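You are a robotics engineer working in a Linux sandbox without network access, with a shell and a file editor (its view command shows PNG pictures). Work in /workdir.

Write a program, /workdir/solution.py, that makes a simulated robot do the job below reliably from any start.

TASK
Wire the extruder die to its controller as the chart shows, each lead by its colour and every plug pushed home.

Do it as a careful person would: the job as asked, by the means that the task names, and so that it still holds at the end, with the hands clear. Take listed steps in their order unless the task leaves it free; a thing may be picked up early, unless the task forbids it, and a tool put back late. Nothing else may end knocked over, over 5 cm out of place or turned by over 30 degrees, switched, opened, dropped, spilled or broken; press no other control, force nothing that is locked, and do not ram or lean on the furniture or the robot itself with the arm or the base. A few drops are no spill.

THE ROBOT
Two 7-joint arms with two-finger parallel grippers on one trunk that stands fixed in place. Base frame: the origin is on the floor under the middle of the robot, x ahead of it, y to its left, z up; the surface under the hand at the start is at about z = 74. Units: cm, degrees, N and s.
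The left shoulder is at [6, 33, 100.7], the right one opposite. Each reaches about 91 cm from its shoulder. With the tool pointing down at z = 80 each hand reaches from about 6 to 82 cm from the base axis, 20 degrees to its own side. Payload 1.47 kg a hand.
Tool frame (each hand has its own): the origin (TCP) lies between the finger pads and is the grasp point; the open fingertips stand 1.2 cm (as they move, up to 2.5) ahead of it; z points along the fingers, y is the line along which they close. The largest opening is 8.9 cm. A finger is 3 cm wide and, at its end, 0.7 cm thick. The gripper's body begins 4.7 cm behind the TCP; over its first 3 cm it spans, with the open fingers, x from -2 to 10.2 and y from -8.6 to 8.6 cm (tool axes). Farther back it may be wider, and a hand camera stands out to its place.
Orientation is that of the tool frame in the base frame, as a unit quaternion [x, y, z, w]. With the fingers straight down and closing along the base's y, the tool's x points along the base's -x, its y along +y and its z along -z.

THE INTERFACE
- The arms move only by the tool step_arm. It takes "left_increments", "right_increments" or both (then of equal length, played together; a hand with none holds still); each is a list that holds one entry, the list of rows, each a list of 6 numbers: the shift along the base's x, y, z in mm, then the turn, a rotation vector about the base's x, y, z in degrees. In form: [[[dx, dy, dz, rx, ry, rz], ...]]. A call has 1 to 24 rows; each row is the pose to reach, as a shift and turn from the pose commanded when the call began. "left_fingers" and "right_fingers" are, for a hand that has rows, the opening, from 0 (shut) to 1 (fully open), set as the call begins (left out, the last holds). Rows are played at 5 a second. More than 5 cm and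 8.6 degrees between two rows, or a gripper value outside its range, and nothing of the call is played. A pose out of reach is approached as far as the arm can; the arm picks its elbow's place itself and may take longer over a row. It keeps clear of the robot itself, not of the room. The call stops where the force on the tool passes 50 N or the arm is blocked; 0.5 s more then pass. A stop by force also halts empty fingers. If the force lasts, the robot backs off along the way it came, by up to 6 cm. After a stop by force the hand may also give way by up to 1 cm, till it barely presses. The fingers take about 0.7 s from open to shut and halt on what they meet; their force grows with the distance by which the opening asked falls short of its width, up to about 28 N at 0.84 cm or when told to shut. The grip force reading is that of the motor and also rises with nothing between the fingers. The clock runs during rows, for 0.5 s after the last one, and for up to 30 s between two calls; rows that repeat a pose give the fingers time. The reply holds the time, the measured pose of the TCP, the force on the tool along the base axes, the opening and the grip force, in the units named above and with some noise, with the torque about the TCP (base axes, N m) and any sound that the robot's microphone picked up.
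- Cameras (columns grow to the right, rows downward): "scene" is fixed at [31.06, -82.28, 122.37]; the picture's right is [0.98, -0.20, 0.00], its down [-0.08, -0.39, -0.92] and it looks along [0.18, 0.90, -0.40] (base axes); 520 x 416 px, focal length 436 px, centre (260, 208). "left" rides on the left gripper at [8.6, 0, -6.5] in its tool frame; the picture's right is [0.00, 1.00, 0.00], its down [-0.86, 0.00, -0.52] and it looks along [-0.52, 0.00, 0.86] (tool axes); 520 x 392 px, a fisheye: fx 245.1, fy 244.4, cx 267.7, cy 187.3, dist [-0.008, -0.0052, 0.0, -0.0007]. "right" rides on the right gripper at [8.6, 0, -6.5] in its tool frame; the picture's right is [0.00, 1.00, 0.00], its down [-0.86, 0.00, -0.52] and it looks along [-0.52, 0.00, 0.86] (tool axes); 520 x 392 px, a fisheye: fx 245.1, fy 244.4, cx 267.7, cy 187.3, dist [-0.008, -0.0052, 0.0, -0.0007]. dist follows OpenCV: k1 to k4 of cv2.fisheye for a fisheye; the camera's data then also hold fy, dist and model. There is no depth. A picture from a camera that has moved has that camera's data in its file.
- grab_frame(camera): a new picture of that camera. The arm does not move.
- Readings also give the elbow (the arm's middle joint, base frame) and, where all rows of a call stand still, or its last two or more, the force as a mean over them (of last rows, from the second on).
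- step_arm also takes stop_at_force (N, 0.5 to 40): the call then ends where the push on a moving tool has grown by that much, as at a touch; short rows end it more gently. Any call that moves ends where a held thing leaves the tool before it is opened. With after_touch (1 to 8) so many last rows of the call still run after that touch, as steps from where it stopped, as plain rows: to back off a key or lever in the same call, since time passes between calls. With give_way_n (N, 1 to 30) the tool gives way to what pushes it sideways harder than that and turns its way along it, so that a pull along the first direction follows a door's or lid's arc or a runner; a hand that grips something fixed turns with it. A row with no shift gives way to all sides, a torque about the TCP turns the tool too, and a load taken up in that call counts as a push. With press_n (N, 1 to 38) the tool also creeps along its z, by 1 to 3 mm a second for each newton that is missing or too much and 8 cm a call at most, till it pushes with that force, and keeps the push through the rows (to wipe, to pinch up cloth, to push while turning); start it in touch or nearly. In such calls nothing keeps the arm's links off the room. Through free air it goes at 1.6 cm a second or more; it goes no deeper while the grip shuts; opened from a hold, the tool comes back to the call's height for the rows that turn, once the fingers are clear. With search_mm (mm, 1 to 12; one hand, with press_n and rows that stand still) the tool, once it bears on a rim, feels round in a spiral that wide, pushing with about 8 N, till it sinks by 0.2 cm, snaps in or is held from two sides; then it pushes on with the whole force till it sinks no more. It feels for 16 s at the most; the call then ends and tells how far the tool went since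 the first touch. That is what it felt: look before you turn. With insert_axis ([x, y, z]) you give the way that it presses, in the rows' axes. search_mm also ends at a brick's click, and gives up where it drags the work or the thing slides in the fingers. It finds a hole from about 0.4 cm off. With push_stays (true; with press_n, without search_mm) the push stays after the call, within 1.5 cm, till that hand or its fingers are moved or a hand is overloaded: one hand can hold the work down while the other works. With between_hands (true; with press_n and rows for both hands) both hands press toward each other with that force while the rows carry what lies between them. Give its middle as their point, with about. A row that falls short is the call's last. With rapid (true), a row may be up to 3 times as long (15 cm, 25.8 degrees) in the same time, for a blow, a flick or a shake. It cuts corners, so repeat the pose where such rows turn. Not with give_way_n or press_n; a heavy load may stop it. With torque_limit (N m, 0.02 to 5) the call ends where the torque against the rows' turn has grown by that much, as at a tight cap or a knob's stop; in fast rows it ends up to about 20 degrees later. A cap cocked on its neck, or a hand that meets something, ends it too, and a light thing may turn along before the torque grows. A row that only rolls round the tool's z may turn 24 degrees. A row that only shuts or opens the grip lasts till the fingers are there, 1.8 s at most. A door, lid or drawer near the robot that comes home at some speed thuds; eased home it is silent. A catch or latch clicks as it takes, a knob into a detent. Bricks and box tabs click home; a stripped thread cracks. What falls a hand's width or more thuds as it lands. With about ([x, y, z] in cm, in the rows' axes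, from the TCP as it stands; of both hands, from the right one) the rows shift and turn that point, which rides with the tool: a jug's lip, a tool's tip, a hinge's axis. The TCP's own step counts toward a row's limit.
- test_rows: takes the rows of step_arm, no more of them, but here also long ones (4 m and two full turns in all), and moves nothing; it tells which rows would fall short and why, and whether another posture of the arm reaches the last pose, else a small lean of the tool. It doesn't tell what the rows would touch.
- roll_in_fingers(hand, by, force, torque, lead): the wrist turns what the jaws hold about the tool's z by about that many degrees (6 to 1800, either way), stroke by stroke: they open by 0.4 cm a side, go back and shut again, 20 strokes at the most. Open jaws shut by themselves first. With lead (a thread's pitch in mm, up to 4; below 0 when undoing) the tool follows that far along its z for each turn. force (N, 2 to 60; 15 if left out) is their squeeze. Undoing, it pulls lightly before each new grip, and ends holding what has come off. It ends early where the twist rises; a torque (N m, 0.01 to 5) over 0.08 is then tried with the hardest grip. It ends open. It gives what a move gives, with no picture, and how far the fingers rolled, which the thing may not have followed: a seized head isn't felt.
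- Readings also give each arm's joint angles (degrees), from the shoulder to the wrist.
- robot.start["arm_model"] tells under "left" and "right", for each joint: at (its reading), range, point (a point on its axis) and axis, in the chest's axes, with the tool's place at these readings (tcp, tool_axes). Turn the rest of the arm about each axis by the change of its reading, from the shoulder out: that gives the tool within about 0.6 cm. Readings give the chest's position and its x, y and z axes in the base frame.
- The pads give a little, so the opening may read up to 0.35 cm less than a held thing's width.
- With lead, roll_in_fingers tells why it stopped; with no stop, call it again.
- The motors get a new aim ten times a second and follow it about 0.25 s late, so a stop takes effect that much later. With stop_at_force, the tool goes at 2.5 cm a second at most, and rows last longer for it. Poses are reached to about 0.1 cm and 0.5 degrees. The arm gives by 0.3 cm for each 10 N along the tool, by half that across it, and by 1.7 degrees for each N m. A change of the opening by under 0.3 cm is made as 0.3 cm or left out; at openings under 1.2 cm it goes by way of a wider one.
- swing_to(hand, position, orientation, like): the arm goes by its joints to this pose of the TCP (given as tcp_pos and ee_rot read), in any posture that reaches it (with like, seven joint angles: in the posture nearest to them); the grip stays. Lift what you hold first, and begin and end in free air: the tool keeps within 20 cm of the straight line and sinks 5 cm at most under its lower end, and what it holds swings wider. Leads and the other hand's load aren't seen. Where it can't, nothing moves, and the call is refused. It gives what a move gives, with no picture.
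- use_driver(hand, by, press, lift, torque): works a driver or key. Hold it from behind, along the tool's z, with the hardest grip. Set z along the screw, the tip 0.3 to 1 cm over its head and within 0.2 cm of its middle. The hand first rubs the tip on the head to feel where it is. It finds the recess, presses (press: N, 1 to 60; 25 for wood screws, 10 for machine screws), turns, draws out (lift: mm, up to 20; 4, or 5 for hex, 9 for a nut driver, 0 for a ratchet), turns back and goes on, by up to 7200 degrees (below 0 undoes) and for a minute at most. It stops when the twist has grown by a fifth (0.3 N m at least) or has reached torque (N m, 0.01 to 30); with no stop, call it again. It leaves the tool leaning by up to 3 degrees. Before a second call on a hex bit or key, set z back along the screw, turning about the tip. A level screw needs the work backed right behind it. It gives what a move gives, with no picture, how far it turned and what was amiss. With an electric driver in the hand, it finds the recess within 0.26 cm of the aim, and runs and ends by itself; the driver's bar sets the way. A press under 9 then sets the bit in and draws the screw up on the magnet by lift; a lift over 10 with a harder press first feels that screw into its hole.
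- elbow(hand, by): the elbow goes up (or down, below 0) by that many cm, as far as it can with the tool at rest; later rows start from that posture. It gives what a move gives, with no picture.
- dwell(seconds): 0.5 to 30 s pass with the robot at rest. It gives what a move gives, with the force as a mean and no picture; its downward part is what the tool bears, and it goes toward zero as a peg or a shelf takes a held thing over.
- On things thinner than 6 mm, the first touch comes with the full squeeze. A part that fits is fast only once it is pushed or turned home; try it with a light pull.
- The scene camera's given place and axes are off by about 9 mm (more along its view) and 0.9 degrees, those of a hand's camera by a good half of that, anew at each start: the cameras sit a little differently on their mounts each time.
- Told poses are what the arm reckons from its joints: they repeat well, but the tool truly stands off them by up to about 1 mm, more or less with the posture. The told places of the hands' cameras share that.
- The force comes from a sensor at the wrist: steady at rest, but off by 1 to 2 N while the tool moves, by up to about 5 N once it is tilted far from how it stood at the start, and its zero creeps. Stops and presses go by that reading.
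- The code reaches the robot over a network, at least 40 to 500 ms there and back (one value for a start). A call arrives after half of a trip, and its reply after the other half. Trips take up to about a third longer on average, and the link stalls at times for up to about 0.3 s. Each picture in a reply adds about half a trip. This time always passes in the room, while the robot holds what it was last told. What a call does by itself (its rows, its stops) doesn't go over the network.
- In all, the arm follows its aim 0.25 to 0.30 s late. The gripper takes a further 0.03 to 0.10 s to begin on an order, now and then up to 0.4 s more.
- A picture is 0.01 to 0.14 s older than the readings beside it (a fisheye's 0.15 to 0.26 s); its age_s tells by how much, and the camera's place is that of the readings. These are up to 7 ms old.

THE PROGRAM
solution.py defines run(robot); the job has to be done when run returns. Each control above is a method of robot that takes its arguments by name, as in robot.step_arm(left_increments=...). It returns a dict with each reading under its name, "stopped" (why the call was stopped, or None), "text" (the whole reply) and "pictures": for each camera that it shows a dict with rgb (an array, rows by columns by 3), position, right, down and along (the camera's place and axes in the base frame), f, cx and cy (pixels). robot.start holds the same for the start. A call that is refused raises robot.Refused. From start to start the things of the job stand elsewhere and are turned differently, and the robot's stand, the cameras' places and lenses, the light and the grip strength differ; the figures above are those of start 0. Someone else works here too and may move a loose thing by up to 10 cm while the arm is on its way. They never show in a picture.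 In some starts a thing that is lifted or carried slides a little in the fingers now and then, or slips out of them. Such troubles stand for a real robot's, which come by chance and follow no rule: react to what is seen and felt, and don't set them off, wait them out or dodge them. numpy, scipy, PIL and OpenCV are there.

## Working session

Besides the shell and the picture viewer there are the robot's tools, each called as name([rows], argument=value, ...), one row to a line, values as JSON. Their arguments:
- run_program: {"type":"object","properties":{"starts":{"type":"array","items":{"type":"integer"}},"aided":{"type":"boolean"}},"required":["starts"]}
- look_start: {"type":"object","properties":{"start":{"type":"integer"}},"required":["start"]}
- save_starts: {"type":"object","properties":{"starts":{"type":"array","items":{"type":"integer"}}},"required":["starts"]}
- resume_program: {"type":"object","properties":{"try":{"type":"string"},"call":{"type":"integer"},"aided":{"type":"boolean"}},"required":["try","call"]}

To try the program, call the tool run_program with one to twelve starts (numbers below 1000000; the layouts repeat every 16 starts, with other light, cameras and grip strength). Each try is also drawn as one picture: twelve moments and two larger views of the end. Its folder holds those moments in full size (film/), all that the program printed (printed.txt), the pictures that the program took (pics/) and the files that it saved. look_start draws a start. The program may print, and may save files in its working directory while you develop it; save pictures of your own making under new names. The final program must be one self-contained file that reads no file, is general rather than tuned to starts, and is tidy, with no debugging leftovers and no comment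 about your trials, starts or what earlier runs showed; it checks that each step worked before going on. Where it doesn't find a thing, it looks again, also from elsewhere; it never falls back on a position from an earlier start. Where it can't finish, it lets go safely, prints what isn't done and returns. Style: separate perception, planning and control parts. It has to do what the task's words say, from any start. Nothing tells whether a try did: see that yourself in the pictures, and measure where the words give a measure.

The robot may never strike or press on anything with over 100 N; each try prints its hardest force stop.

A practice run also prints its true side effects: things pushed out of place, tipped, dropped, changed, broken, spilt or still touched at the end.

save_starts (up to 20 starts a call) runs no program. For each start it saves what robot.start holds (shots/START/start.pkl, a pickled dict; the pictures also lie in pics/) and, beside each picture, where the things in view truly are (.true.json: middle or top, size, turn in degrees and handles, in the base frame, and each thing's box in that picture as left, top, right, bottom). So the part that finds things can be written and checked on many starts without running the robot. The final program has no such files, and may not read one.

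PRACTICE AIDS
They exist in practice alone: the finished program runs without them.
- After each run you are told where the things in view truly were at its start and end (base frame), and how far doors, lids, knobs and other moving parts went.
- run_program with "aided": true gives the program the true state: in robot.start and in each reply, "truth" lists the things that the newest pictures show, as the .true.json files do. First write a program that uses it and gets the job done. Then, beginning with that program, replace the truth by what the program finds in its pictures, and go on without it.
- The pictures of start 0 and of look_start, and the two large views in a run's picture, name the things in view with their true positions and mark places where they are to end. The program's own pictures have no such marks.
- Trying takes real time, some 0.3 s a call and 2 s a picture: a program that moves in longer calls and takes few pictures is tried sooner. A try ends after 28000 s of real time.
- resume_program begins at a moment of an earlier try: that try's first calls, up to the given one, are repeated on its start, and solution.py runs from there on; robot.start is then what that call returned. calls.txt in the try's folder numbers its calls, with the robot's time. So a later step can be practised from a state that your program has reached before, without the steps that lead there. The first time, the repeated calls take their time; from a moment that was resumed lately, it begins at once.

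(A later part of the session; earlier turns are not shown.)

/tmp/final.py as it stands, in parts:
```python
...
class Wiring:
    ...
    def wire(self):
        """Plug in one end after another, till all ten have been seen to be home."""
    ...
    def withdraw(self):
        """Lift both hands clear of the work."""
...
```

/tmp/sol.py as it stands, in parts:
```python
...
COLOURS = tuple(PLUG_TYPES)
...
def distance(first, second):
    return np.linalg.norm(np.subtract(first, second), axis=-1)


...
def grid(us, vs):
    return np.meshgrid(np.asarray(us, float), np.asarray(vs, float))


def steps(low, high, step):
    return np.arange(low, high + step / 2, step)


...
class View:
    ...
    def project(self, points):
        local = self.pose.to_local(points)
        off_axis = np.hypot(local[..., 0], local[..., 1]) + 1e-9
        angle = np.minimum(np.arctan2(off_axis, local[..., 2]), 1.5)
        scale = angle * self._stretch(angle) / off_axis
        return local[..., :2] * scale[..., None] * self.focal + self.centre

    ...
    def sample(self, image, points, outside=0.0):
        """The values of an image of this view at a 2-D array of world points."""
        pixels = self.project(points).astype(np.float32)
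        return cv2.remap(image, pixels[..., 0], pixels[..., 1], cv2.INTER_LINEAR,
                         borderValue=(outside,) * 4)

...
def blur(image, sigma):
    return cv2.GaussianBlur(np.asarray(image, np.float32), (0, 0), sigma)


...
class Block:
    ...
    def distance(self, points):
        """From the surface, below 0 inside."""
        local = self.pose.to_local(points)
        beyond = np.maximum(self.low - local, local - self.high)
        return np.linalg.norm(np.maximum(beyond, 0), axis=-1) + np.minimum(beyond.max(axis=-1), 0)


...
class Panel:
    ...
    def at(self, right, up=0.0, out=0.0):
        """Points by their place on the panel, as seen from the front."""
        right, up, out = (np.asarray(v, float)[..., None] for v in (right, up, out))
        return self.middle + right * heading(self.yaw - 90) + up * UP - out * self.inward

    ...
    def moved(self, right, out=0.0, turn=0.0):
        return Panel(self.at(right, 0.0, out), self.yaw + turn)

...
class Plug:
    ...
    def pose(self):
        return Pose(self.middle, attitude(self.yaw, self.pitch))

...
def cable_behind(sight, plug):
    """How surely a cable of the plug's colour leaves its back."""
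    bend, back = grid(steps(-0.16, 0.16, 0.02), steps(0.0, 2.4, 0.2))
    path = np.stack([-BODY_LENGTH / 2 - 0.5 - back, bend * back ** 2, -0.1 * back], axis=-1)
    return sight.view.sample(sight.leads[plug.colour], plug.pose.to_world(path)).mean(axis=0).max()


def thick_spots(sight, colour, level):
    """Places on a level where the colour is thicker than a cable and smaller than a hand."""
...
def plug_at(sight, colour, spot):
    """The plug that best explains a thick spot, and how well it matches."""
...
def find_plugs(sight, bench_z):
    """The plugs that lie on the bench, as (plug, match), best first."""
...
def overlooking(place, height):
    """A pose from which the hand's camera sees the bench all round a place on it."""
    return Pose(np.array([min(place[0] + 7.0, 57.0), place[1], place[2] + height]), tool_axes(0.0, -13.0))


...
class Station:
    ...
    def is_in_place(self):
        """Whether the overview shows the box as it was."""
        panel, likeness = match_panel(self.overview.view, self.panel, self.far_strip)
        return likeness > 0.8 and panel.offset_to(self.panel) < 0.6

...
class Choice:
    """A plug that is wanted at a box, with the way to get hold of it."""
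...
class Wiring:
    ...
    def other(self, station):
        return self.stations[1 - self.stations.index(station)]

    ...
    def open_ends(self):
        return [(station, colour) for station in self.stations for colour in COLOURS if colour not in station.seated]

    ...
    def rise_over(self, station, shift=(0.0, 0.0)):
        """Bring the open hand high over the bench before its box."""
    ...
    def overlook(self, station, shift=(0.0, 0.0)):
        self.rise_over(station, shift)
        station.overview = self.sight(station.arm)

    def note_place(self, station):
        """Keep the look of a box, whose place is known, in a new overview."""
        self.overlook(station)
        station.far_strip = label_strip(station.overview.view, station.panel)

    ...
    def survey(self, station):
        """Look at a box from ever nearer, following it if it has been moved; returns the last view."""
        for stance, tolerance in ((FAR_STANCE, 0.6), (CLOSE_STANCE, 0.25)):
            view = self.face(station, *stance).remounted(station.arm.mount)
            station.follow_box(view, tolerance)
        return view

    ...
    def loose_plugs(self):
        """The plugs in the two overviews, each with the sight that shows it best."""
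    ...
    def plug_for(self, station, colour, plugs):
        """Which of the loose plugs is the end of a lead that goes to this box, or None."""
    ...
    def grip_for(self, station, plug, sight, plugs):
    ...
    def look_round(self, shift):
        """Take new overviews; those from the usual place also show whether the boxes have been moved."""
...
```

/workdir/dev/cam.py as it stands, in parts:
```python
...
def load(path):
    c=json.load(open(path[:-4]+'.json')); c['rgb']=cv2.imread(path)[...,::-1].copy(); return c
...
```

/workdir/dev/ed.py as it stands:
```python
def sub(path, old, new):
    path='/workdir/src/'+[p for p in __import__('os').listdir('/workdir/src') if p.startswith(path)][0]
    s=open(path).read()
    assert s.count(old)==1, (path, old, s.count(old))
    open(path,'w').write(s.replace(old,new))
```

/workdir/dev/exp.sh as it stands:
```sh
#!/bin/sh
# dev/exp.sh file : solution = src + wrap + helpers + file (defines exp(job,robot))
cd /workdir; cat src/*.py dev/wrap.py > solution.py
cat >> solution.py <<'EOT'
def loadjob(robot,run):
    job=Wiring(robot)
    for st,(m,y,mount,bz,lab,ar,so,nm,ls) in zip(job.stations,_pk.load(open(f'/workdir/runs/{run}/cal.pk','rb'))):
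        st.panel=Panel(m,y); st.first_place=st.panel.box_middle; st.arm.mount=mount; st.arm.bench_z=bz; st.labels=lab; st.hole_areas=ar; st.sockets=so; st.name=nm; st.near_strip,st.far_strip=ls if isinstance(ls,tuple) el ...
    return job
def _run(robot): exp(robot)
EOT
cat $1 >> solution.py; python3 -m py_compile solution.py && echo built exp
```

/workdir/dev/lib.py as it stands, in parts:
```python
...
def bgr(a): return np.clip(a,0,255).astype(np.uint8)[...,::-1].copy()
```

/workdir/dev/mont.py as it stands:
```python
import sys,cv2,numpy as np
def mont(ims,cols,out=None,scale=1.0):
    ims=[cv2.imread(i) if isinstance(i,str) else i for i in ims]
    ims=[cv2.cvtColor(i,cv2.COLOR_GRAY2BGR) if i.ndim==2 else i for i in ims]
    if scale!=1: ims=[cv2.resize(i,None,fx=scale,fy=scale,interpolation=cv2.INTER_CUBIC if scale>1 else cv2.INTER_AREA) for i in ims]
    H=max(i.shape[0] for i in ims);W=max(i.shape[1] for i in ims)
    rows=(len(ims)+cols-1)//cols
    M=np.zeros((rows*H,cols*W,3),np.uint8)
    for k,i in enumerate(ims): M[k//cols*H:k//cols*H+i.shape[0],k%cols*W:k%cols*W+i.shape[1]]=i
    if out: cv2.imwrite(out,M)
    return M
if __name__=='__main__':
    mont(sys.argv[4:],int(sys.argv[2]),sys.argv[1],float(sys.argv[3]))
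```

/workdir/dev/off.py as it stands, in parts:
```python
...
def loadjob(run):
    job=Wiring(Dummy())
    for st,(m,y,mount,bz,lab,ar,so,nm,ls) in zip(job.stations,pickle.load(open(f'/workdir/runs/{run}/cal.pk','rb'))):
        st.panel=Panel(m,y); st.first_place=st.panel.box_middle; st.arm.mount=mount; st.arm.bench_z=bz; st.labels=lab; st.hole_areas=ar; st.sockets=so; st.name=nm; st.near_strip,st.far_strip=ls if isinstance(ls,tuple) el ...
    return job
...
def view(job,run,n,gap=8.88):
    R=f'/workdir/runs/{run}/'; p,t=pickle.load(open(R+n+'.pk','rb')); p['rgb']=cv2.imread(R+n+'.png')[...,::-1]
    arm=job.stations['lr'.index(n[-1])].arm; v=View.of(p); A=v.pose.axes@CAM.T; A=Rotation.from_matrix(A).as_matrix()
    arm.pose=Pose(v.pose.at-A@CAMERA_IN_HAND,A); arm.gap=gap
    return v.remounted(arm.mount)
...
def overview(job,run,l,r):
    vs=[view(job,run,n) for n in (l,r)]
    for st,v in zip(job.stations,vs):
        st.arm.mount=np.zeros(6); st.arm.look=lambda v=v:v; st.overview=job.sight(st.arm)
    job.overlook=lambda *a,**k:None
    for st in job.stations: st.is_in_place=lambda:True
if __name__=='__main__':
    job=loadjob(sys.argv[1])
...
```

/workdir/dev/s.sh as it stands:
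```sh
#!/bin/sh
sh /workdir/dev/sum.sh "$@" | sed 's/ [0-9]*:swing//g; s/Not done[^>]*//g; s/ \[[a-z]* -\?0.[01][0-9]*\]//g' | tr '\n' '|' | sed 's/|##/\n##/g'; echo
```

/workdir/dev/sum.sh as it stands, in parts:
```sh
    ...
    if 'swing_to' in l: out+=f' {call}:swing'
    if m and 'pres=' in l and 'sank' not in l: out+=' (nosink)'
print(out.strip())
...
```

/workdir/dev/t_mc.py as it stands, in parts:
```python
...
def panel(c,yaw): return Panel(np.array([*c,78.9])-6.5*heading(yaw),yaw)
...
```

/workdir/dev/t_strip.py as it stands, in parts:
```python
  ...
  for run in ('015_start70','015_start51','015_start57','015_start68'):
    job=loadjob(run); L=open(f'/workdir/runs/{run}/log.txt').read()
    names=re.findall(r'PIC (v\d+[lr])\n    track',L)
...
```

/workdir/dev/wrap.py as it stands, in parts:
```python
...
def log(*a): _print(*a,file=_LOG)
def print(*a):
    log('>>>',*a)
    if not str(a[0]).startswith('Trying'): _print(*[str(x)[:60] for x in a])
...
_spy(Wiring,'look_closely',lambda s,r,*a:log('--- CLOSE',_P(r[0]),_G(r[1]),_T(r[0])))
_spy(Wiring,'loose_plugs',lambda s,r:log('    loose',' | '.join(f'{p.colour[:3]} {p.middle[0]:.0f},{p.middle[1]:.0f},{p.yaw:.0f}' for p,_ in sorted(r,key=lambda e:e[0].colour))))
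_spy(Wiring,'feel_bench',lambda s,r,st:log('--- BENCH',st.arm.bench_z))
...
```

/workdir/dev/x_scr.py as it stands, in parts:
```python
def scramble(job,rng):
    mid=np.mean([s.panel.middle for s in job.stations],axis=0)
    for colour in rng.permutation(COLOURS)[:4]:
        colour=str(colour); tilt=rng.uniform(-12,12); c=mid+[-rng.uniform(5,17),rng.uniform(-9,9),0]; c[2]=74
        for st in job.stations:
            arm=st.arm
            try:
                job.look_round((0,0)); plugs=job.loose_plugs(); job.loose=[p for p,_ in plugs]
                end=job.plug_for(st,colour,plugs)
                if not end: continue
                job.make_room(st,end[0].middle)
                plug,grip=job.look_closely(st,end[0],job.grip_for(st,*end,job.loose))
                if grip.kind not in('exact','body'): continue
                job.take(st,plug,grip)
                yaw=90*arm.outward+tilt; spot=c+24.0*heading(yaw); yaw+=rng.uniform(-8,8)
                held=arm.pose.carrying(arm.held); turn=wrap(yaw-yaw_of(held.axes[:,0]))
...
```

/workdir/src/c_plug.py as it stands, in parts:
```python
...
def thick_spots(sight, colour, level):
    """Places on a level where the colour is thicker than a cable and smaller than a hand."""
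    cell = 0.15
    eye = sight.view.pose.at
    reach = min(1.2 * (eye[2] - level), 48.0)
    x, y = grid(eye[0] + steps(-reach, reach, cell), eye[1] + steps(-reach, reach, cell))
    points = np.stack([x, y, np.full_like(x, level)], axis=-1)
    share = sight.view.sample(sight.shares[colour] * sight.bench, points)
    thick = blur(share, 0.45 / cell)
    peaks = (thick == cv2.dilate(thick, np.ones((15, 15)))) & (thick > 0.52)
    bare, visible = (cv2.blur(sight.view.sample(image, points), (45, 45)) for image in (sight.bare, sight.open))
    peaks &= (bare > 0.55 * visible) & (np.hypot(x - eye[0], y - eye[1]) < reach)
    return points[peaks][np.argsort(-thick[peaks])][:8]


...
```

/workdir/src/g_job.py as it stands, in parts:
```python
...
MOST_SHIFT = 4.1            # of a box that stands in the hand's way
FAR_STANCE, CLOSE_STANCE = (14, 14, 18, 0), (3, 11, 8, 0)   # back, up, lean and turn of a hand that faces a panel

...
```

```bash
cd /workdir && cat > /tmp/e3.py <<'EOF'
from ed import sub
sub('g','''    def loose_plugs(self):
        """The plugs in the two overviews, each with the sight that shows it best."""
        found = [(plug, station.overview, match - distance(plug.middle, station.overview.view.pose.at) / 100)
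                 for station in self.stations for plug, match in find_plugs(station.overview, station.arm.bench_z)]
        farthest = max(station.panel.middle[0] for station in self.stations) + 12.0
        plugs = []
        for plug, sight, _ in sorted(found, key=lambda entry: -entry[2]):
''','''    def loose_plugs(self, sightings):
        """The plugs of the sightings, each with the sight that shows it best."""
        def clarity(sighting):
            plug, match, sight = sighting
            return match - distance(plug.middle, sight.view.pose.at) / 100

        farthest = max(station.panel.middle[0] for station in self.stations) + 12.0
        plugs = []
        for plug, _, sight in sorted(sightings, key=clarity, reverse=True):
''')
sub('g','''    def look_round(self, shift):
        """Take new overviews; those from the usual place also show whether the boxes have been moved."""
        for station in self.stations:
            if any(shift):
                with contextlib.suppress(Setback):
                    self.overlook(station, shift)
                continue
            self.overlook(station)
            if not station.is_in_place():
                self.survey(station)
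                self.note_place(station)

    def wanted_plugs(self):
        """The loose plugs that are still wanted, looked for from elsewhere too if none can be gripped."""
        for shift in ((0, 0), (-12, 4), (8, 14), (0, -14), (-4, 24)):
            self.look_round(shift)
            plugs = self.loose_plugs()
            self.loose = [plug for plug, _ in plugs]
            ends = [(station, self.plug_for(station, colour, plugs)) for station, colour in self.open_ends()]
            wanted = [Choice(station, end[0], self.grip_for(station, *end, self.loose))
                      for station, end in ends if end]
            if any(choice.is_promising for choice in wanted):
                return wanted
            self.phantoms.clear()
        return []
''','''    def sightings(self, station, shift):
        """The plugs that a hand sees from above, as (plug, match, sight).

        From the usual place it also sees whether its box has been moved.
        """
        if any(shift):
            try:
                self.rise_over(station, shift)
            except Setback:
                return []
            sight = self.sight(station.arm)
        else:
            self.overlook(station)
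            if not station.is_in_place():
                self.survey(station)
                self.note_place(station)
            sight = station.overview
        return [(plug, match, sight) for plug, match in find_plugs(sight, station.arm.bench_z)]

    def wanted_plugs(self):
        """The loose plugs that are still wanted; looks from elsewhere too if one is missing or none can be gripped."""
        sightings = []
        for shift in OVERVIEW_SHIFTS:
            lacking = [station for station, _ in self.open_ends()] if any(shift) else self.stations
            for station in self.stations:
                sightings += self.sightings(station, shift) if station in lacking else []
            plugs = self.loose_plugs(sightings)
            self.loose = [plug for plug, _ in plugs]
            ends = [(station, self.plug_for(station, colour, plugs)) for station, colour in self.open_ends()]
            wanted = [Choice(station, end[0], self.grip_for(station, *end, self.loose))
                      for station, end in ends if end]
            if not any(choice.is_promising for choice in wanted):
                self.phantoms.clear()
            elif len(wanted) == len(ends):
                break
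        return wanted
''')
sub('g','''    def overlook(self, station, shift=(0.0, 0.0)):
        self.rise_over(station, shift)
''','''    def overlook(self, station):
        self.rise_over(station)
''')
EOF
PYTHONPATH=dev python3 /tmp/e3.py; ls runs/036_start1003/*.png | sed 's/.*\///; s/.png//' | awk '$0>="v167"' | head -4 | tr '\n' ' '; cd runs/036_start1003;  python3 ../../dev/mont.py /tmp/v.png 3 1 v168l.png v171r.png v173l.png; grep loose log.txt | head -2
```

```text
v168l v171r v173l v179l     loose bla 47,23,97 | blu 55,-31,-80 | red 44,-30,-81 | yel 43,22,81 | yel 38,-30,-96
    loose bla 48,23,96 | blu 55,-31,-80 | red 44,-30,-81 | yel 43,22,81 | yel 38,-31,-96
```

View /tmp/v.png

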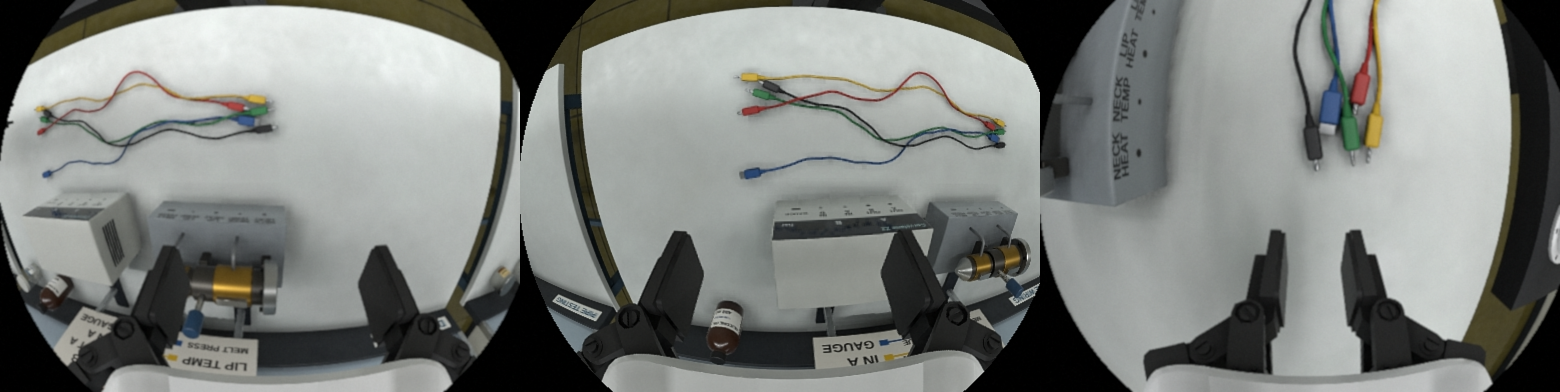

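```bash
cd /workdir && cat > /tmp/e4.py <<'EOF'
from ed import sub
sub('g','''        sightings = []
        for shift in OVERVIEW_SHIFTS:
            lacking = [station for station, _ in self.open_ends()] if any(shift) else self.stations
            for station in self.stations:
''','''        sightings, lacking = [], self.stations
        for shift in OVERVIEW_SHIFTS:
            for station in self.stations:
''')
sub('g','''            if not any(choice.is_promising for choice in wanted):
                self.phantoms.clear()
            elif len(wanted) == len(ends):
                break
''','''            is_stuck = not any(choice.is_promising for choice in wanted)
            lacking = [station for station, end in ends if is_stuck or not end]
            if not lacking:
                break
            if is_stuck:
                self.phantoms.clear()
''')
sub('g','''FAR_STANCE, CLOSE_STANCE''','''OVERVIEW_SHIFTS = ((0, 0), (0, -24), (8, 14), (-12, 4), (-4, 24))   # ahead and outward from the usual place
FAR_STANCE, CLOSE_STANCE''') if False else None
s=open('/workdir/src/g_job.py').read()
s=s.replace("FAR_STANCE, CLOSE_STANCE = ","OVERVIEW_SHIFTS = ((0, 0), (0, -24), (8, 14), (-12, 4), (-4, 24))   # ahead and outward from the usual place\nFAR_STANCE, CLOSE_STANCE = ",1)
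open('/workdir/src/g_job.py','w').write(s)
EOF
PYTHONPATH=dev python3 /tmp/e4.py; cd dev; cat > t_b.py <<'EOF'
from off import *
run='036_start1003'; job=loadjob(run); overview(job,run,'v168l','v171r'); ims=[]
for st,n in zip(job.stations,('v168l','v171r')):
    s=st.overview; T=pickle.load(open(f'/workdir/runs/{run}/{n}.pk','rb'))[1]
    ims+=[bgr(s.view.rgb*(0.4+0.6*s.bench[...,None]))[40:200,170:330]]
    for t in T:
        if t['name'].endswith('plug') and t['centre'][1]*st.arm.outward>0:
            c=t['name'].split()[0]; sp=thick_spots(s,c,74.6); d=[distance(x[:2],t['centre'][:2]) for x in sp]
            x,y=grid(t['centre'][0]+steps(-3.3,3.3,.15),t['centre'][1]+steps(-3.3,3.3,.15)); pts=np.stack([x,y,0*x+74.6],-1)
            p,m=plug_at(s,c,np.array([*t['centre'][:2],74.6]))
            print(c,np.round(t['centre'],1),'spot %.1f'%min(d,default=99),'bare %.2f'%s.view.sample(s.bare,pts).mean(),'match %.2f cable %.2f'%(m,cable_behind(s,p)))
mont(ims,2,'/tmp/v.png',2)
EOF
python3 t_b.py
```

```text
yellow [42.4 22.1 74.6] spot 0.4 bare 0.66 match 0.86 cable 0.81
red [43.5 18.4 74.6] spot 99.0 bare 0.50 match 0.84 cable 1.00
blue [46.  20.1 74.6] spot 99.0 bare 0.45 match 0.85 cable 0.44
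green [44.4 22.4 74.7] spot 99.0 bare 0.54 match 0.85 cable 0.74
black [47.4 23.  74.6] spot 0.5 bare 0.71 match 0.80 cable 1.00
yellow [ 38.1 -30.9  74.6] spot 0.4 bare 0.77 match 0.83 cable 0.91
red [ 43.8 -30.6  74.7] spot 0.1 bare 0.78 match 0.81 cable 1.00
blue [ 54.5 -30.7  74.6] spot 0.1 bare 0.86 match 0.82 cable 1.00
green [ 41.1 -29.   74.6] spot 99.0 bare 0.50 match 0.83 cable 0.70
black [ 39.9 -27.2  74.6] spot 48.1 bare 0.57 match 0.73 cable 0.92
```

```bash
cd /workdir && sed -i 's/peaks &= (bare > 0.55 \* visible)/peaks \&= (bare > LEAST_BARE * visible)/' src/c_plug.py && cd dev && cat > t_c.py <<'EOF'
from off import *
import re
from multiprocessing import Pool
def work(run):
    job=loadjob(run); out=[]; pose={}
    for l in open(f'/workdir/runs/{run}/log.txt'):
        m=re.match(r"--- PUSH (\w+) (\w+) True",l)
        if m:
            st=[s for s in job.stations if s.name==m.group(1)][0]
            if m.group(2) not in st.seated: st.seated.append(m.group(2))
        m=re.match(r'\s*\d+ PIC (\w+)',l)
        if not m: continue
        n=m.group(1)
        if int(n[1:4])<55: continue
        st=job.stations['lr'.index(n[-1])]; v=view(job,run,n)
        if not 110<v.pose.at[2]<118: continue
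        o=job.other(st); o.arm.pose=overlooking(o.panel.middle+[-16,9*o.arm.outward,-4.9],33.)
        mt=st.arm.mount; st.arm.mount=np.zeros(6); st.arm.look=lambda:v; s=job.sight(st.arm); st.arm.mount=mt
        T=pickle.load(open(f'/workdir/runs/{run}/{n}.pk','rb'))[1]
        for c in COLOURS:
            sol.LEAST_BARE=0.55; a=thick_spots(s,c,74.6); sol.LEAST_BARE=0.35; b=thick_spots(s,c,74.6)
            for sp in b:
                if len(a) and distance(a,sp).min()<2: continue
                p,mm=plug_at(s,c,sp)
                if mm>0.55 and cable_behind(s,p)>0.3 and p.middle[0]<st.panel.middle[0]+12:
                    true=None if not T else any(t['name']==c+' plug' and distance(t['centre'][:2],p.middle[:2])<2.5 for t in T)
                    x,y=v.project(p.middle).astype(int); im=np.pad(bgr(v.rgb),((30,30),(30,30),(0,0)))[y:y+60,x:x+60].copy()
                    out.append((run,n,c,true,mm,im))
    return out
if __name__=='__main__':
    runs=[d.split('/')[-1] for d in sorted(glob.glob('/workdir/runs/03[026]_*')) if os.path.exists(d+'/cal.pk')]
    R=sum(Pool(2).map(work,runs),[]); pickle.dump(R,open('/tmp/R.pk','wb'))
    print(len(R),'true',sum(r[3] is True for r in R),'false',sum(r[3] is False for r in R))
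    ims=[]
    for r in R:
        if r[3] is not True: im=cv2.resize(r[5],None,fx=1.5,fy=1.5); cv2.putText(im,r[2][:3]+'%.0f'%(100*r[4]),(2,12),0,0.45,(255,0,255),1); ims.append(im)
    print(len(ims)); mont(ims[:64],16,'/tmp/v.png')
EOF
time python3 t_c.py
```

```text
245 true 59 false 22
186
real	5m51.473s
user	9m39.620s
sys	1m45.448s
```

View /tmp/v.png

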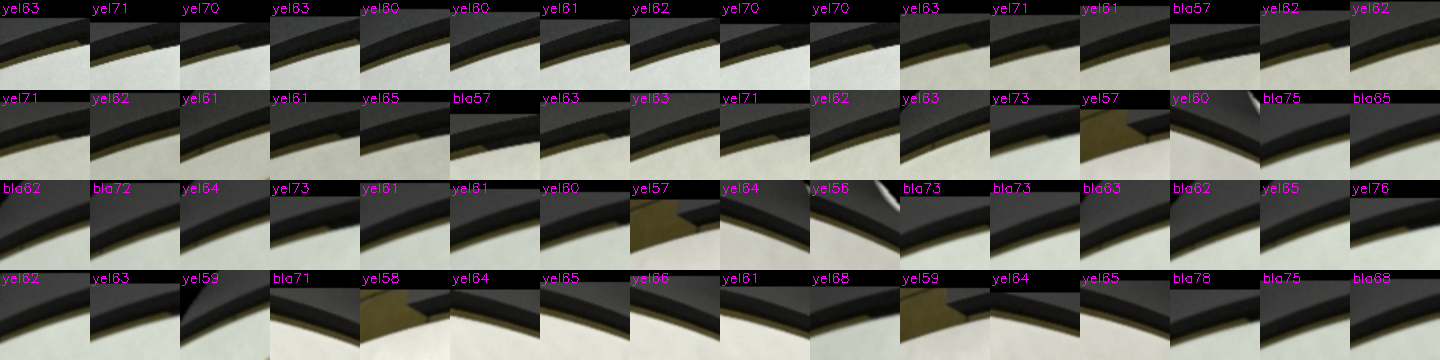

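```bash
cd /workdir && cat > /tmp/e5.py <<'EOF'
from ed import sub
sub('c','''    bare, visible = (cv2.blur(sight.view.sample(image, points), (45, 45)) for image in (sight.bare, sight.open))
    peaks &= (bare > LEAST_BARE * visible) & (np.hypot(x - eye[0], y - eye[1]) < reach)
''','''    bare, visible = (sight.view.sample(image, points) for image in (sight.bare, sight.open))
    alone, in_a_heap = (cv2.blur(bare - least * visible, (size, size)) > 0 for size, least in ((45, 0.55), (91, LEAST_BARE)))
    peaks &= (alone | in_a_heap) & (np.hypot(x - eye[0], y - eye[1]) < reach)
''')
EOF
PYTHONPATH=dev python3 /tmp/e5.py; cd dev; sed -i 's/sol.LEAST_BARE=0.55/sol.LEAST_BARE=1.1/; s/sol.LEAST_BARE=0.35/sol.LEAST_BARE=0.68/' t_c.py; time python3 t_c.py
```

```text
62 true 51 false 8
11
real	5m26.628s
user	8m45.401s
sys	1m42.230s
```

View /tmp/v.png

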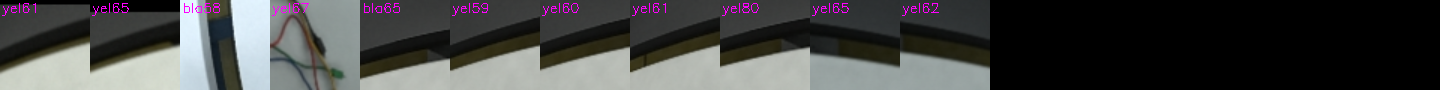

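```bash
cd /workdir && cat > /tmp/e6.py <<'EOF'
from ed import sub
sub('c','''    alone, in_a_heap = (cv2.blur(bare - least * visible, (size, size)) > 0 for size, least in ((45, 0.55), (91, LEAST_BARE)))
''','''    alone = cv2.blur(bare - 0.55 * visible, (45, 45)) > 0
    in_a_heap = cv2.blur(bare - 0.7 * visible, (91, 91)) > 0
''')
sub('c','''"""Places on a level where the colour is thicker than a cable and smaller than a hand."""''','''"""Places on a level where the colour is thicker than a cable and has bare bench round it."""''')
EOF
PYTHONPATH=dev python3 /tmp/e6.py; sed -i "s/_spy(Wiring,'loose_plugs',lambda s,r:/_spy(Wiring,'loose_plugs',lambda s,r,*a:/" dev/wrap.py; sed -i 's/job.look_round((0,0)); plugs=job.loose_plugs();/plugs=job.loose_plugs(sum((job.sightings(s,(0,0)) for s in job.stations),[]));/' dev/x_scr.py; sed -i 's/    job.overlook=lambda \*a,\*\*k:None/    job.overlook=lambda *a,**k:None; sol.OVERVIEW_SHIFTS=((0,0),)/' dev/off.py; (cd dev; python3 off.py 036_start1003 v168l v171r); cat src/*.py > /tmp/final.py; python3 dev/lint.py /tmp/final.py
cat > dev/x_res.py <<'EOF'
def exp(robot):
    job=loadjob(robot,'036_start1001')
    for st in job.stations: job.note_place(st)
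    try: job.wire()
    except Setback as setback: print(f"Stopping: {setback}.")
    job.withdraw()
    for station,colour in job.open_ends(): print(f"Not done: {colour} {station.name}")
EOF
sh dev/exp.sh dev/x_res.py
```

```text
die red [43.66 18.3  74.63] y76 body gap2.4 c2.11 y76 roll0 [43.24 16.65 74.15]
die black [47.48 22.9  74.63] y97 body gap2.0 c1.45 y97 roll10 [47.32 23.79 74.38]
die green [44.53 22.08 74.63] y100 cable gap1.8 c2.97 y109 roll0 [46.19 14.84 74.03]
die yellow [42.58 21.82 74.63] y81 cable gap1.8 c3.27 y81 roll0 [41.93 10.44 74.03]
die blue [46.03 20.06 74.63] y81 None
controller red [ 43.84 -30.45  74.63] y-81 body gap2.0 c1.22 y-81 roll10 [ 43.89 -30.44  74.38]
controller black [ 40.09 -27.07  74.63] y-116 None
controller green [ 41.21 -28.6   74.63] y-109 None
controller yellow [ 38.26 -30.47  74.63] y-96 body gap2.4 c1.54 y-96 roll0 [ 38.08 -32.16  74.15]
controller blue [ 54.58 -30.7   74.63] y-80 body gap2.7 c1.12 y-80 roll0 [ 54.58 -30.7   74.15]
3.6s
-> die black [47.48 22.9  74.63] y97 body gap2.0 c1.45 y97 roll10 [47.32 23.79 74.38] True
long fn next_choice 44
built exp
```

resume_program(try="036_start1001", call=267, aided=true)

```text
start 1001: the program ran to its end; ended at 1172 s after 328 calls; force stops 0; side effects: none; picture: runs/037_start1001/film.png
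truly, at the start (base frame, cm): yellow lead middle [30.1, 14.5, 74.2]; yellow plug middle [27.0, 40.6, 74.6], turned 7.0 degrees; yellow plug middle [33.1, -11.6, 74.6], turned -173.0 degrees; red lead middle [49.8, 20.5, 74.5]; red plug middle [46.8, 45.9, 74.6], turned 1.0 degrees; red plug middle [52.5, -4.9, 74.6], turned 177.0 degrees; blue lead middle [48.2, 17.9, 74.2]; blue plug middle [54.2, 43.2, 74.6], turned -13.0 degrees; blue plug middle [42.3, -7.5, 74.6], turned 167.0 degrees; green lead middle [45.8, 8.3, 74.3]; green plug middle [45.3, 34.6, 74.6], turned 0.0 degrees; green plug middle [45.6, -18.0, 74.6], turned -180.0 degrees; black lead middle [51.6, 8.4, 74.4]; black plug middle [51.4, 34.3, 74.8], turned 7.0 degrees; black plug middle [50.3, -17.5, 74.6], turned 179.0 degrees; heater controller middle [62.3, -8.7, 81.2], turned -90.0 degrees
truly, at the end (base frame, cm): yellow lead middle [45.3, 5.5, 76.2]; yellow plug middle [58.2, 16.7, 78.9], turned -87.0 degrees; yellow plug middle [54.6, -8.7, 78.8], turned -90.0 degrees; red lead middle [46.1, 11.6, 77.6]; red plug middle [57.3, 28.7, 78.9], turned 112.0 degrees; red plug middle [54.4, -4.7, 78.9], turned 39.0 degrees; blue lead middle [45.8, 1.3, 76.1]; blue plug middle [58.0, 12.8, 78.9], turned -90.0 degrees; blue plug middle [54.3, -16.6, 78.9], turned -91.0 degrees; green lead middle [46.4, 6.0, 76.1]; green plug middle [57.8, 24.7, 78.9], turned -87.0 degrees; green plug middle [54.6, -12.7, 78.9], turned -90.0 degrees; black lead middle [43.5, 8.7, 76.4]; black plug middle [57.7, 20.7, 78.9], turned 94.0 degrees; black plug middle [54.4, -0.7, 78.9], turned 90.0 degrees; heater controller middle [62.3, -8.7, 81.2], turned -90.0 degrees
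```

```bash
cd /workdir && sh dev/s.sh 037_start1001 | cut -c1-700; cp -r src bak/src_037; sh dev/exp.sh dev/x_scr.py
```

```text
## 037_start1001|4:swing|11 c red 57,4 y-7 WAY cable(c2.75 r0) lay47,-23|29 d red 47,17 y67 body(c1.23 r-10) lay48,16|44 d red 49,16 y63 OK 0.38,0.07,0.01|59 c red 43,-18 y-82 WAY body(c1.85 r10) lay41,-11|75 d gre 45,34 y85 WAY body(c1.45 r0) lay42,34|90 d bla 41,28 y54 WAY body(c1.98 r10) <94 something is under the fingers at the black plug.>|99 d bla 41,28 y57 WAY body(c1.79 r10) <103 something is under the fingers at the black plug.>|108 d gre 43,34 y81 OK 0.23,-0.00,-0.01|123 c red 41,-11 y-78 WAY lay30,-6|135 c blu 45,-7 y-72 WAY lay40,-6|148 c blu 40,-7 y-76 WAY lay39,-5|162 c gre 45,-14 y-125 OK |179 c bla 40,-21 y-71 OK |198 d bla 41,28 y47 OK  <213 Trying NOTINPLACE die>|220 c red 
built exp
```

run_program(starts=[1008,1009,1010,1011,1012,1014], aided=true)

```text
start 1008: the program ran to its end; ended at 936 s after 400 calls; force stops 0; side effects: none; picture: runs/038_start1008/film.png
truly, at the start (base frame, cm): yellow lead middle [31.9, 10.9, 74.3]; yellow plug middle [30.3, 37.2, 74.6], turned 3.0 degrees; yellow plug middle [33.2, -15.4, 74.6], turned -179.0 degrees; red lead middle [32.9, 0.4, 74.4]; red plug middle [28.3, 26.3, 74.6], turned 7.0 degrees; red plug middle [34.7, -25.4, 74.6], turned -173.0 degrees; blue lead middle [32.3, -6.1, 74.2]; blue plug middle [27.7, 19.0, 74.6], turned 4.0 degrees; blue plug middle [38.6, -31.1, 74.6], turned -168.0 degrees; green lead middle [49.8, 12.0, 74.2]; green plug middle [48.0, 38.2, 74.6], turned 4.0 degrees; green plug middle [51.8, -14.2, 74.6], turned -176.0 degrees; black lead middle [38.8, -2.4, 74.2]; black plug middle [35.0, 23.4, 74.6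], turned 9.0 degrees; black plug middle [42.8, -28.2, 74.6], turned -171.0 degrees; heater controller middle [62.8, -11.9, 81.2], turned -96.0 degrees
truly, at the end (base frame, cm): yellow lead middle [42.7, 3.5, 76.1]; yellow plug middle [54.2, 16.9, 78.9], turned -85.0 degrees; yellow plug middle [55.2, -11.2, 78.9], turned -96.0 degrees; red lead middle [44.0, 11.8, 76.1]; red plug middle [52.9, 28.8, 78.9], turned -85.0 degrees; red plug middle [55.3, -7.2, 78.9], turned -96.0 degrees; blue lead middle [43.1, -3.0, 76.3]; blue plug middle [54.3, 12.9, 78.9], turned -85.0 degrees; blue plug middle [54.1, -19.1, 78.9], turned -96.0 degrees; green lead middle [45.3, 4.7, 76.3]; green plug middle [53.5, 24.9, 78.9], turned -84.0 degrees; green plug middle [54.8, -15.1, 78.9], turned -96.0 degrees; black lead middle [42.3, 8.2, 76.3]; black plug middle [53.6, 20.9, 78.9], turned -85.0 degrees; black plug middle [55.7, -3.2, 78.9], turned -95.0 degrees; heater controller middle [62.8, -11.9, 81.2], turned -96.0 degrees

start 1009: the program ran to its end; ended at 1194 s after 559 calls; force stops 0; side effects: none; picture: runs/038_start1009/film.png
truly, at the start (base frame, cm): yellow lead middle [28.1, 1.8, 74.2]; yellow plug middle [31.4, 27.7, 74.6], turned -4.0 degrees; yellow plug middle [24.6, -24.4, 74.6], turned 172.0 degrees; red lead middle [30.4, 1.7, 74.3]; red plug middle [27.4, 27.4, 74.6], turned -1.0 degrees; red plug middle [31.9, -24.1, 74.6], turned -178.0 degrees; blue lead middle [43.5, 6.4, 74.2]; blue plug middle [39.5, 32.2, 74.6], turned 9.0 degrees; blue plug middle [47.5, -19.3, 74.6], turned -171.0 degrees; green lead middle [49.6, 1.9, 74.3]; green plug middle [46.5, 27.6, 74.6], turned 3.0 degrees; green plug middle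 [55.3, -23.7, 74.6], turned -171.0 degrees; black lead middle [49.8, 12.8, 74.3]; black plug middle [48.4, 38.7, 74.6], turned 5.0 degrees; black plug middle [54.2, -11.8, 74.6], turned -148.0 degrees; extruder die middle [60.3, 23.8, 85.7], turned -86.0 degrees
truly, at the end (base frame, cm): yellow lead middle [42.1, 7.4, 76.3]; yellow plug middle [52.8, 19.3, 78.9], turned -86.0 degrees; yellow plug middle [57.1, -4.5, 78.9], turned -95.0 degrees; red lead middle [45.9, 14.8, 77.3]; red plug middle [51.8, 31.1, 78.9], turned -172.0 degrees; red plug middle [57.3, -0.5, 78.9], turned -96.0 degrees; blue lead middle [47.5, 7.8, 77.6]; blue plug middle [52.9, 15.4, 78.9], turned -88.0 degrees; blue plug middle [56.1, -12.4, 78.9], turned -97.0 degrees; green lead middle [45.8, 9.3, 76.0]; green plug middle [52.4, 27.3, 78.9], turned -86.0 degrees; green plug middle [56.8, -8.5, 78.9], turned -96.0 degrees; black lead middle [44.4, 16.4, 76.2]; black plug middle [52.4, 23.3, 78.9], turned -86.0 degrees; black plug middle [57.7, 3.5, 78.9], turned -96.0 degrees; heater controller middle [64.8, -5.3, 81.2], turned -95.0 degrees

start 1010: the program ran to its end; ended at 1507 s after 592 calls; force stops 0; side effects: none; picture: runs/038_start1010/film.png
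truly, at the start (base frame, cm): yellow lead middle [36.1, 13.1, 74.2]; yellow plug middle [33.7, 39.2, 74.6], turned 5.0 degrees; yellow plug middle [38.6, -13.0, 74.6], turned -177.0 degrees; red lead middle [40.8, 20.2, 74.3]; red plug middle [45.8, 45.3, 74.6], turned -10.0 degrees; red plug middle [36.3, -4.7, 74.6], turned 179.0 degrees; blue lead middle [54.0, 12.4, 74.5]; blue plug middle [50.7, 38.7, 74.6], turned 12.0 degrees; blue plug middle [61.9, -12.1, 74.6], turned -169.0 degrees; green lead middle [61.2, 26.1, 74.3]; green plug middle [64.7, 52.1, 74.6], turned -8.0 degrees; green plug middle [55.3, 0.8, 74.6], turned 171.0 degrees; black lead middle [59.2, 24.0, 74.2]; black plug middle [58.5, 49.8, 74.6], turned -1.0 degrees; black plug middle [58.9, -1.9, 74.6], turned 165.0 degrees
truly, at the end (base frame, cm): yellow lead middle [52.5, 20.6, 76.0]; yellow plug middle [64.2, 32.9, 78.9], turned -97.0 degrees; yellow plug middle [65.3, 6.2, 78.9], turned -97.0 degrees; red lead middle [55.0, 27.6, 76.6]; red plug middle [65.6, 44.8, 79.0], turned -97.0 degrees; red plug middle [65.6, 10.2, 78.9], turned -97.0 degrees; blue lead middle [53.2, 12.9, 75.8]; blue plug middle [63.5, 29.0, 78.9], turned -97.0 degrees; blue plug middle [64.1, -1.6, 78.9], turned -97.0 degrees; green lead middle [55.5, 22.5, 76.7]; green plug middle [65.3, 40.8, 78.9], turned -97.0 degrees; green plug middle [64.8, 2.3, 78.9], turned -98.0 degrees; black lead middle [54.1, 27.2, 76.2]; black plug middle [64.6, 36.9, 78.9], turned -98.0 degrees; black plug middle [66.1, 14.2, 78.9], turned -96.0 degrees; heater controller middle [73.0, 5.3, 81.2], turned -97.0 degrees

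start 1011: the program ran to its end; ended at 1063 s after 441 calls; force stops 0; side effects: none; picture: runs/038_start1011/film.png
truly, at the start (base frame, cm): yellow lead middle [33.1, -2.7, 74.2]; yellow plug middle [28.2, 23.1, 74.6], turned 11.0 degrees; yellow plug middle [37.9, -28.6, 74.6], turned -169.0 degrees; red lead middle [42.3, 9.3, 74.2]; red plug middle [42.2, 35.4, 74.6], turned 0.0 degrees; red plug middle [42.4, -16.8, 74.6], turned -180.0 degrees; blue lead middle [46.7, 0.9, 74.2]; blue plug middle [45.5, 27.0, 74.6], turned 3.0 degrees; blue plug middle [48.1, -25.1, 74.6], turned -177.0 degrees; green lead middle [51.4, 4.7, 74.3]; green plug middle [50.7, 30.8, 74.6], turned 1.0 degrees; green plug middle [52.3, -21.2, 74.6], turned -177.0 degrees; black lead middle [54.0, 13.8, 74.3]; black plug middle [54.2, 39.3, 74.6], turned -2.0 degrees; black plug middle [53.1, -11.6, 74.6], turned -178.0 degrees; extruder die middle [69.2, 25.9, 85.7], turned -104.0 degrees
truly, at the end (base frame, cm): yellow lead middle [48.1, 9.0, 75.9]; yellow plug middle [60.7, 23.8, 78.9], turned -104.0 degrees; yellow plug middle [57.5, -7.1, 78.9], turned -87.0 degrees; red lead middle [52.8, 16.9, 76.9]; red plug middle [63.4, 35.5, 78.9], turned -103.0 degrees; red plug middle [57.0, -3.1, 78.9], turned -87.0 degrees; blue lead middle [50.4, 4.4, 76.5]; blue plug middle [59.5, 20.0, 78.9], turned -103.0 degrees; blue plug middle [57.6, -15.1, 78.9], turned -88.0 degrees; green lead middle [53.2, 10.9, 77.4]; green plug middle [62.6, 31.6, 78.9], turned -102.0 degrees; green plug middle [57.6, -11.0, 78.9], turned -89.0 degrees; black lead middle [48.7, 15.8, 75.9]; black plug middle [61.5, 27.8, 78.9], turned -104.0 degrees; black plug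 middle [56.9, 0.9, 78.9], turned -88.0 degrees; heater controller middle [65.2, -6.7, 81.2], turned -87.0 degrees

start 1012: the program ran to its end; ended at 1277 s after 524 calls; force stops 0; side effects: none; picture: runs/038_start1012/film.png
truly, at the start (base frame, cm): yellow lead middle [38.7, -5.5, 74.2]; yellow plug middle [43.0, 20.5, 74.6], turned -9.0 degrees; yellow plug middle [34.4, -31.4, 74.6], turned 171.0 degrees; red lead middle [42.7, 5.4, 74.3]; red plug middle [39.2, 31.3, 74.6], turned 8.0 degrees; red plug middle [46.1, -20.4, 74.6], turned -173.0 degrees; blue lead middle [54.2, -3.3, 74.4]; blue plug middle [50.2, 22.4, 74.6], turned 10.0 degrees; blue plug middle [59.1, -29.0, 74.6], turned -170.0 degrees; green lead middle [53.1, -6.0, 74.2]; green plug middle [55.6, 20.2, 74.6], turned -5.0 degrees; green plug middle [50.6, -32.2, 74.6], turned 174.0 degrees; black lead middle [57.6, 6.2, 74.2]; black plug middle [56.7, 32.3, 74.6], turned 6.0 degrees; black plug middle [57.9, -19.9, 74.6], turned -179.0 degrees; extruder die middle [70.5, 13.6, 85.7], turned -90.0 degrees
truly, at the end (base frame, cm): yellow lead middle [53.6, -7.5, 76.2]; yellow plug middle [62.8, 9.6, 78.9], turned -90.0 degrees; yellow plug middle [62.5, -15.7, 78.9], turned -85.0 degrees; red lead middle [52.1, 3.9, 76.8]; red plug middle [62.6, 21.6, 78.9], turned -91.0 degrees; red plug middle [62.0, -11.7, 78.9], turned -86.0 degrees; blue lead middle [53.6, -4.0, 77.2]; blue plug middle [62.5, 5.6, 78.9], turned -91.0 degrees; blue plug middle [62.8, -23.5, 78.9], turned -89.0 degrees; green lead middle [54.0, -2.6, 76.4]; green plug middle [62.8, 17.6, 78.9], turned -90.0 degrees; green plug middle [62.8, -19.7, 78.9], turned -85.0 degrees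; black lead middle [52.2, 0.9, 76.3]; black plug middle [62.5, 13.6, 78.9], turned -90.0 degrees; black plug middle [61.6, -7.8, 78.9], turned -84.0 degrees; heater controller middle [70.2, -15.0, 81.2], turned -85.0 degrees

start 1014: the program ran to its end; ended at 1281 s after 602 calls; force stops 0; side effects: none; picture: runs/038_start1014/film.png
truly, at the start (base frame, cm): yellow lead middle [29.5, -6.3, 74.2]; yellow plug middle [29.7, 20.0, 74.6], turned -1.0 degrees; yellow plug middle [29.2, -32.6, 74.6], turned 179.0 degrees; red lead middle [33.5, 2.6, 74.2]; red plug middle [29.6, 28.4, 74.6], turned 9.0 degrees; red plug middle [37.5, -23.2, 74.6], turned -171.0 degrees; blue lead middle [43.6, 9.3, 74.2]; blue plug middle [45.1, 35.3, 74.6], turned -3.0 degrees; blue plug middle [42.3, -16.7, 74.6], turned 177.0 degrees; green lead middle [48.7, 12.1, 74.4]; green plug middle [50.8, 38.3, 74.6], turned -5.0 degrees; green plug middle [47.4, -14.3, 74.6], turned 177.0 degrees; black lead middle [47.4, -2.7, 74.3]; black plug middle [51.2, 22.6, 74.6], turned -15.0 degrees; black plug middle [45.7, -28.5, 74.6], turned 177.0 degrees; extruder die middle [60.8, 23.3, 85.7], turned -85.0 degrees
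truly, at the end (base frame, cm): yellow lead middle [43.3, 8.0, 76.7]; yellow plug middle [53.4, 18.6, 78.9], turned -85.0 degrees; yellow plug middle [54.0, -9.2, 78.9], turned -100.0 degrees; red lead middle [42.7, 12.2, 76.3]; red plug middle [52.2, 30.5, 78.9], turned -84.0 degrees; red plug middle [54.4, -5.3, 78.9], turned -99.0 degrees; blue lead middle [45.2, -2.6, 75.8]; blue plug middle [53.5, 14.7, 78.9], turned -85.0 degrees; blue plug middle [52.5, -17.1, 78.9], turned -99.0 degrees; green lead middle [44.1, 7.4, 76.6]; green plug middle [52.7, 26.6, 78.9], turned 95.0 degrees; green plug middle [53.4, -13.2, 78.9], turned 80.0 degrees; black lead middle [44.6, 6.5, 76.0]; black plug middle [52.8, 22.6, 78.9], turned -84.0 degrees; black plug middle [55.1, -1.4, 78.9], turned -97.0 degrees; heater controller middle [61.6, -10.5, 81.2], turned -99.0 degrees
```

```bash
cd /workdir; sh dev/s.sh 038_start1008 038_start1009 038_start1010 038_start1011 038_start1012 038_start1014 | sed 's/ y-\?[0-9]*//g; s/ (nosink)//g; s/ something is under the fingers at the [a-z]* plug./ UNDER/g; s/|[0-9]* [cd] [a-z]* [-0-9,]* OK / ./g; s/ r0)/)/g'
```

```text
## 038_start1008|< SCRAMBLED 160> .|179 c gre 52,-15 WAY hook(c3.37 r36)|189 d bla 44,25 body(c1.38 r-10) lay32,25 .|218 del 42,37 OK |234 cel 41,-12 OK |250 d gre 42,31 body(c2.03) lay37,25 . .|296 c bla 37,-25 body(c1.76 r-10) lay35,-23|311 c bla 35,-23 body(c1.95) lay33,-23 . . . .0.22,-0.07,0.02|END real 1623 s, clock 935, calls 400, pics 92
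## 038_start1009|< SCRAMBLED 160>|164 c bla 53,-9 WAY hook(c2.80)|174 c bla 50,-8 WAY body(c1.93) lay33,-8|189 d red 45,33 WAY body(c2.58) lay37,29|205 d gre 47,34 cable(c3.09) lay44,34|221 c gre 53,-15 body(c1.72 r16) lay49,-11|236 d gre 43,34 cable(c3.59) lay32,33 .0.21,-0.00,-0.02 .|288 del 31,27 OK |305 d blu 34,32 cable(c7.00) <309 UNDER>|314 d blu 34,32 cable(c7.36) <318 UNDER> . .|358 d gre 32,32 body(c2.81) lay31,27 <372 Trying NOTINPLACE die> . .|413 d red 36,31 cable(c4.34) lay38,35 .0.21,-0.09,0.07|452 d red 38,24 body(c3.04) <459 the fingers closed to 1.76 cm at the red plug.>|464 d red 38,24 body(c3.09 r-10) <468 UNDER>|473 d red 38,24 body(c3.24) lay37,28|487 d red 37,27 body(c3.15) lay37,29|502 d red 37,27 body(c3.55) lay37,29 .|532 cel 26,-20 OK  [blu -0.21]|END real 2590 s, clock 1194, calls 558, pics 126
## 038_start1010|< SCRAMBLED 162>|181 d gre 63,37 WAY hook(c3.00) <185 UNDER>|207 d gre 64,37 WAY cable(c2.95) lay54,43|229 d gre 53,43 WAY lay53,46|246 d blu 51,39 WAY body(c2.29) lay41,39 .|278 c gre 54,-2 body(c1.44) lay56,3|294 c gre 56,0 body(c2.55) lay56,4 . . .|360 c blu 61,-7 body(c1.72 r10) lay56,-8 .|407 d blu 43,39 body(c2.14) lay41,35 .|445 del 45,37 body(c1.81 r10) lay42,37|459 del 44,38 body(c2.22) lay42,38|474 del 43,38 OK |490 cel 48,-10 OK  .|523 d red 46,47 <533 the left hand was stopped with the plug: it fell short.>|537 d red 46,47 body(c1.12) lay46,48 .0.43,-0.08,0.31 [red 0.5] OK |END real 2780 s, clock 1507, calls 592, pics 120
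## 038_start1011|< SCRAMBLED 147>|160 c red 51,-6 WAY body(c1.88) lay35,1|186 c bla 53,-5 WAY body(c1.74 r10) lay39,-8 .|227 d blu 52,32 body(c1.44) lay41,25|242 del 46,27 OK  . .|288 c bla 40,-9 WAY body(c1.83 r-10) lay38,-9|302 cel 43,-19 OK  .|334 d gre 38,27 <345 the left hand was stopped with the plug: it fell short.>|349 d gre 38,27 body(c1.12) lay38,27 . . . .|END real 2068 s, clock 1063, calls 441, pics 106
## 038_start1012|< SCRAMBLED 174>|206 d gre 51,15 WAY body(c2.13) lay38,7|238 c red 46,-20 WAY body(c1.35) lay39,-18|268 del 54,15 OK  .|327 d bla 52,29 <329 the black plug isn't where it was seen.>|343 cel 55,-34 OK |368 d blu 52,30 WAY body(c1.31) lay55,30 . .|417 d gre 38,10 body(c1.72) lay38,7 . . .0.21,0.03,0.03 . .|END real 2369 s, clock 1277, calls 524, pics 121
## 038_start1014|< SCRAMBLED 175>|179 d bla 51,24 hook(c2.82 r-36)|188 d bla 46,24 body(c1.94) lay38,25|203 c gre 50,-15 WAY hook(c2.75 r36)|212 c gre 46,-15 WAY body(c1.96) lay31,-14|227 cel 44,-10 WAY cable(c2.45) lay29,-4 .|263 d blu 45,30 body(c2.13) lay34,23|287 d red 30,28 WAY lay30,25|300 d red 30,26 WAY lay30,25|320 d blu 34,24 body(c2.54 r10) <324 UNDER>|330 d bla 38,25 body(c2.68 r10) lay44,27|345 d bla 44,27 body(c3.10 r-10) lay36,28 .|374 d bla 35,28 body(c3.15) lay34,31 .|405 d blu 34,27 body(c1.75) lay34,16|422 del 45,30 OK |439 d blu 37,21 body(c3.35) lay34,16|454 d blu 32,19 FAIL -0.69,0.07,0.28 <464 the blue plug didn't go into the die.> lay34,16|476 cel 29,-6 OK  . <506 Trying NOTINPLACE die>|513 c gre 34,-15 body(c2.10 r-10) lay31,-12 . . . .|END real 2752 s, clock 1280, calls 602, pics 136|
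```

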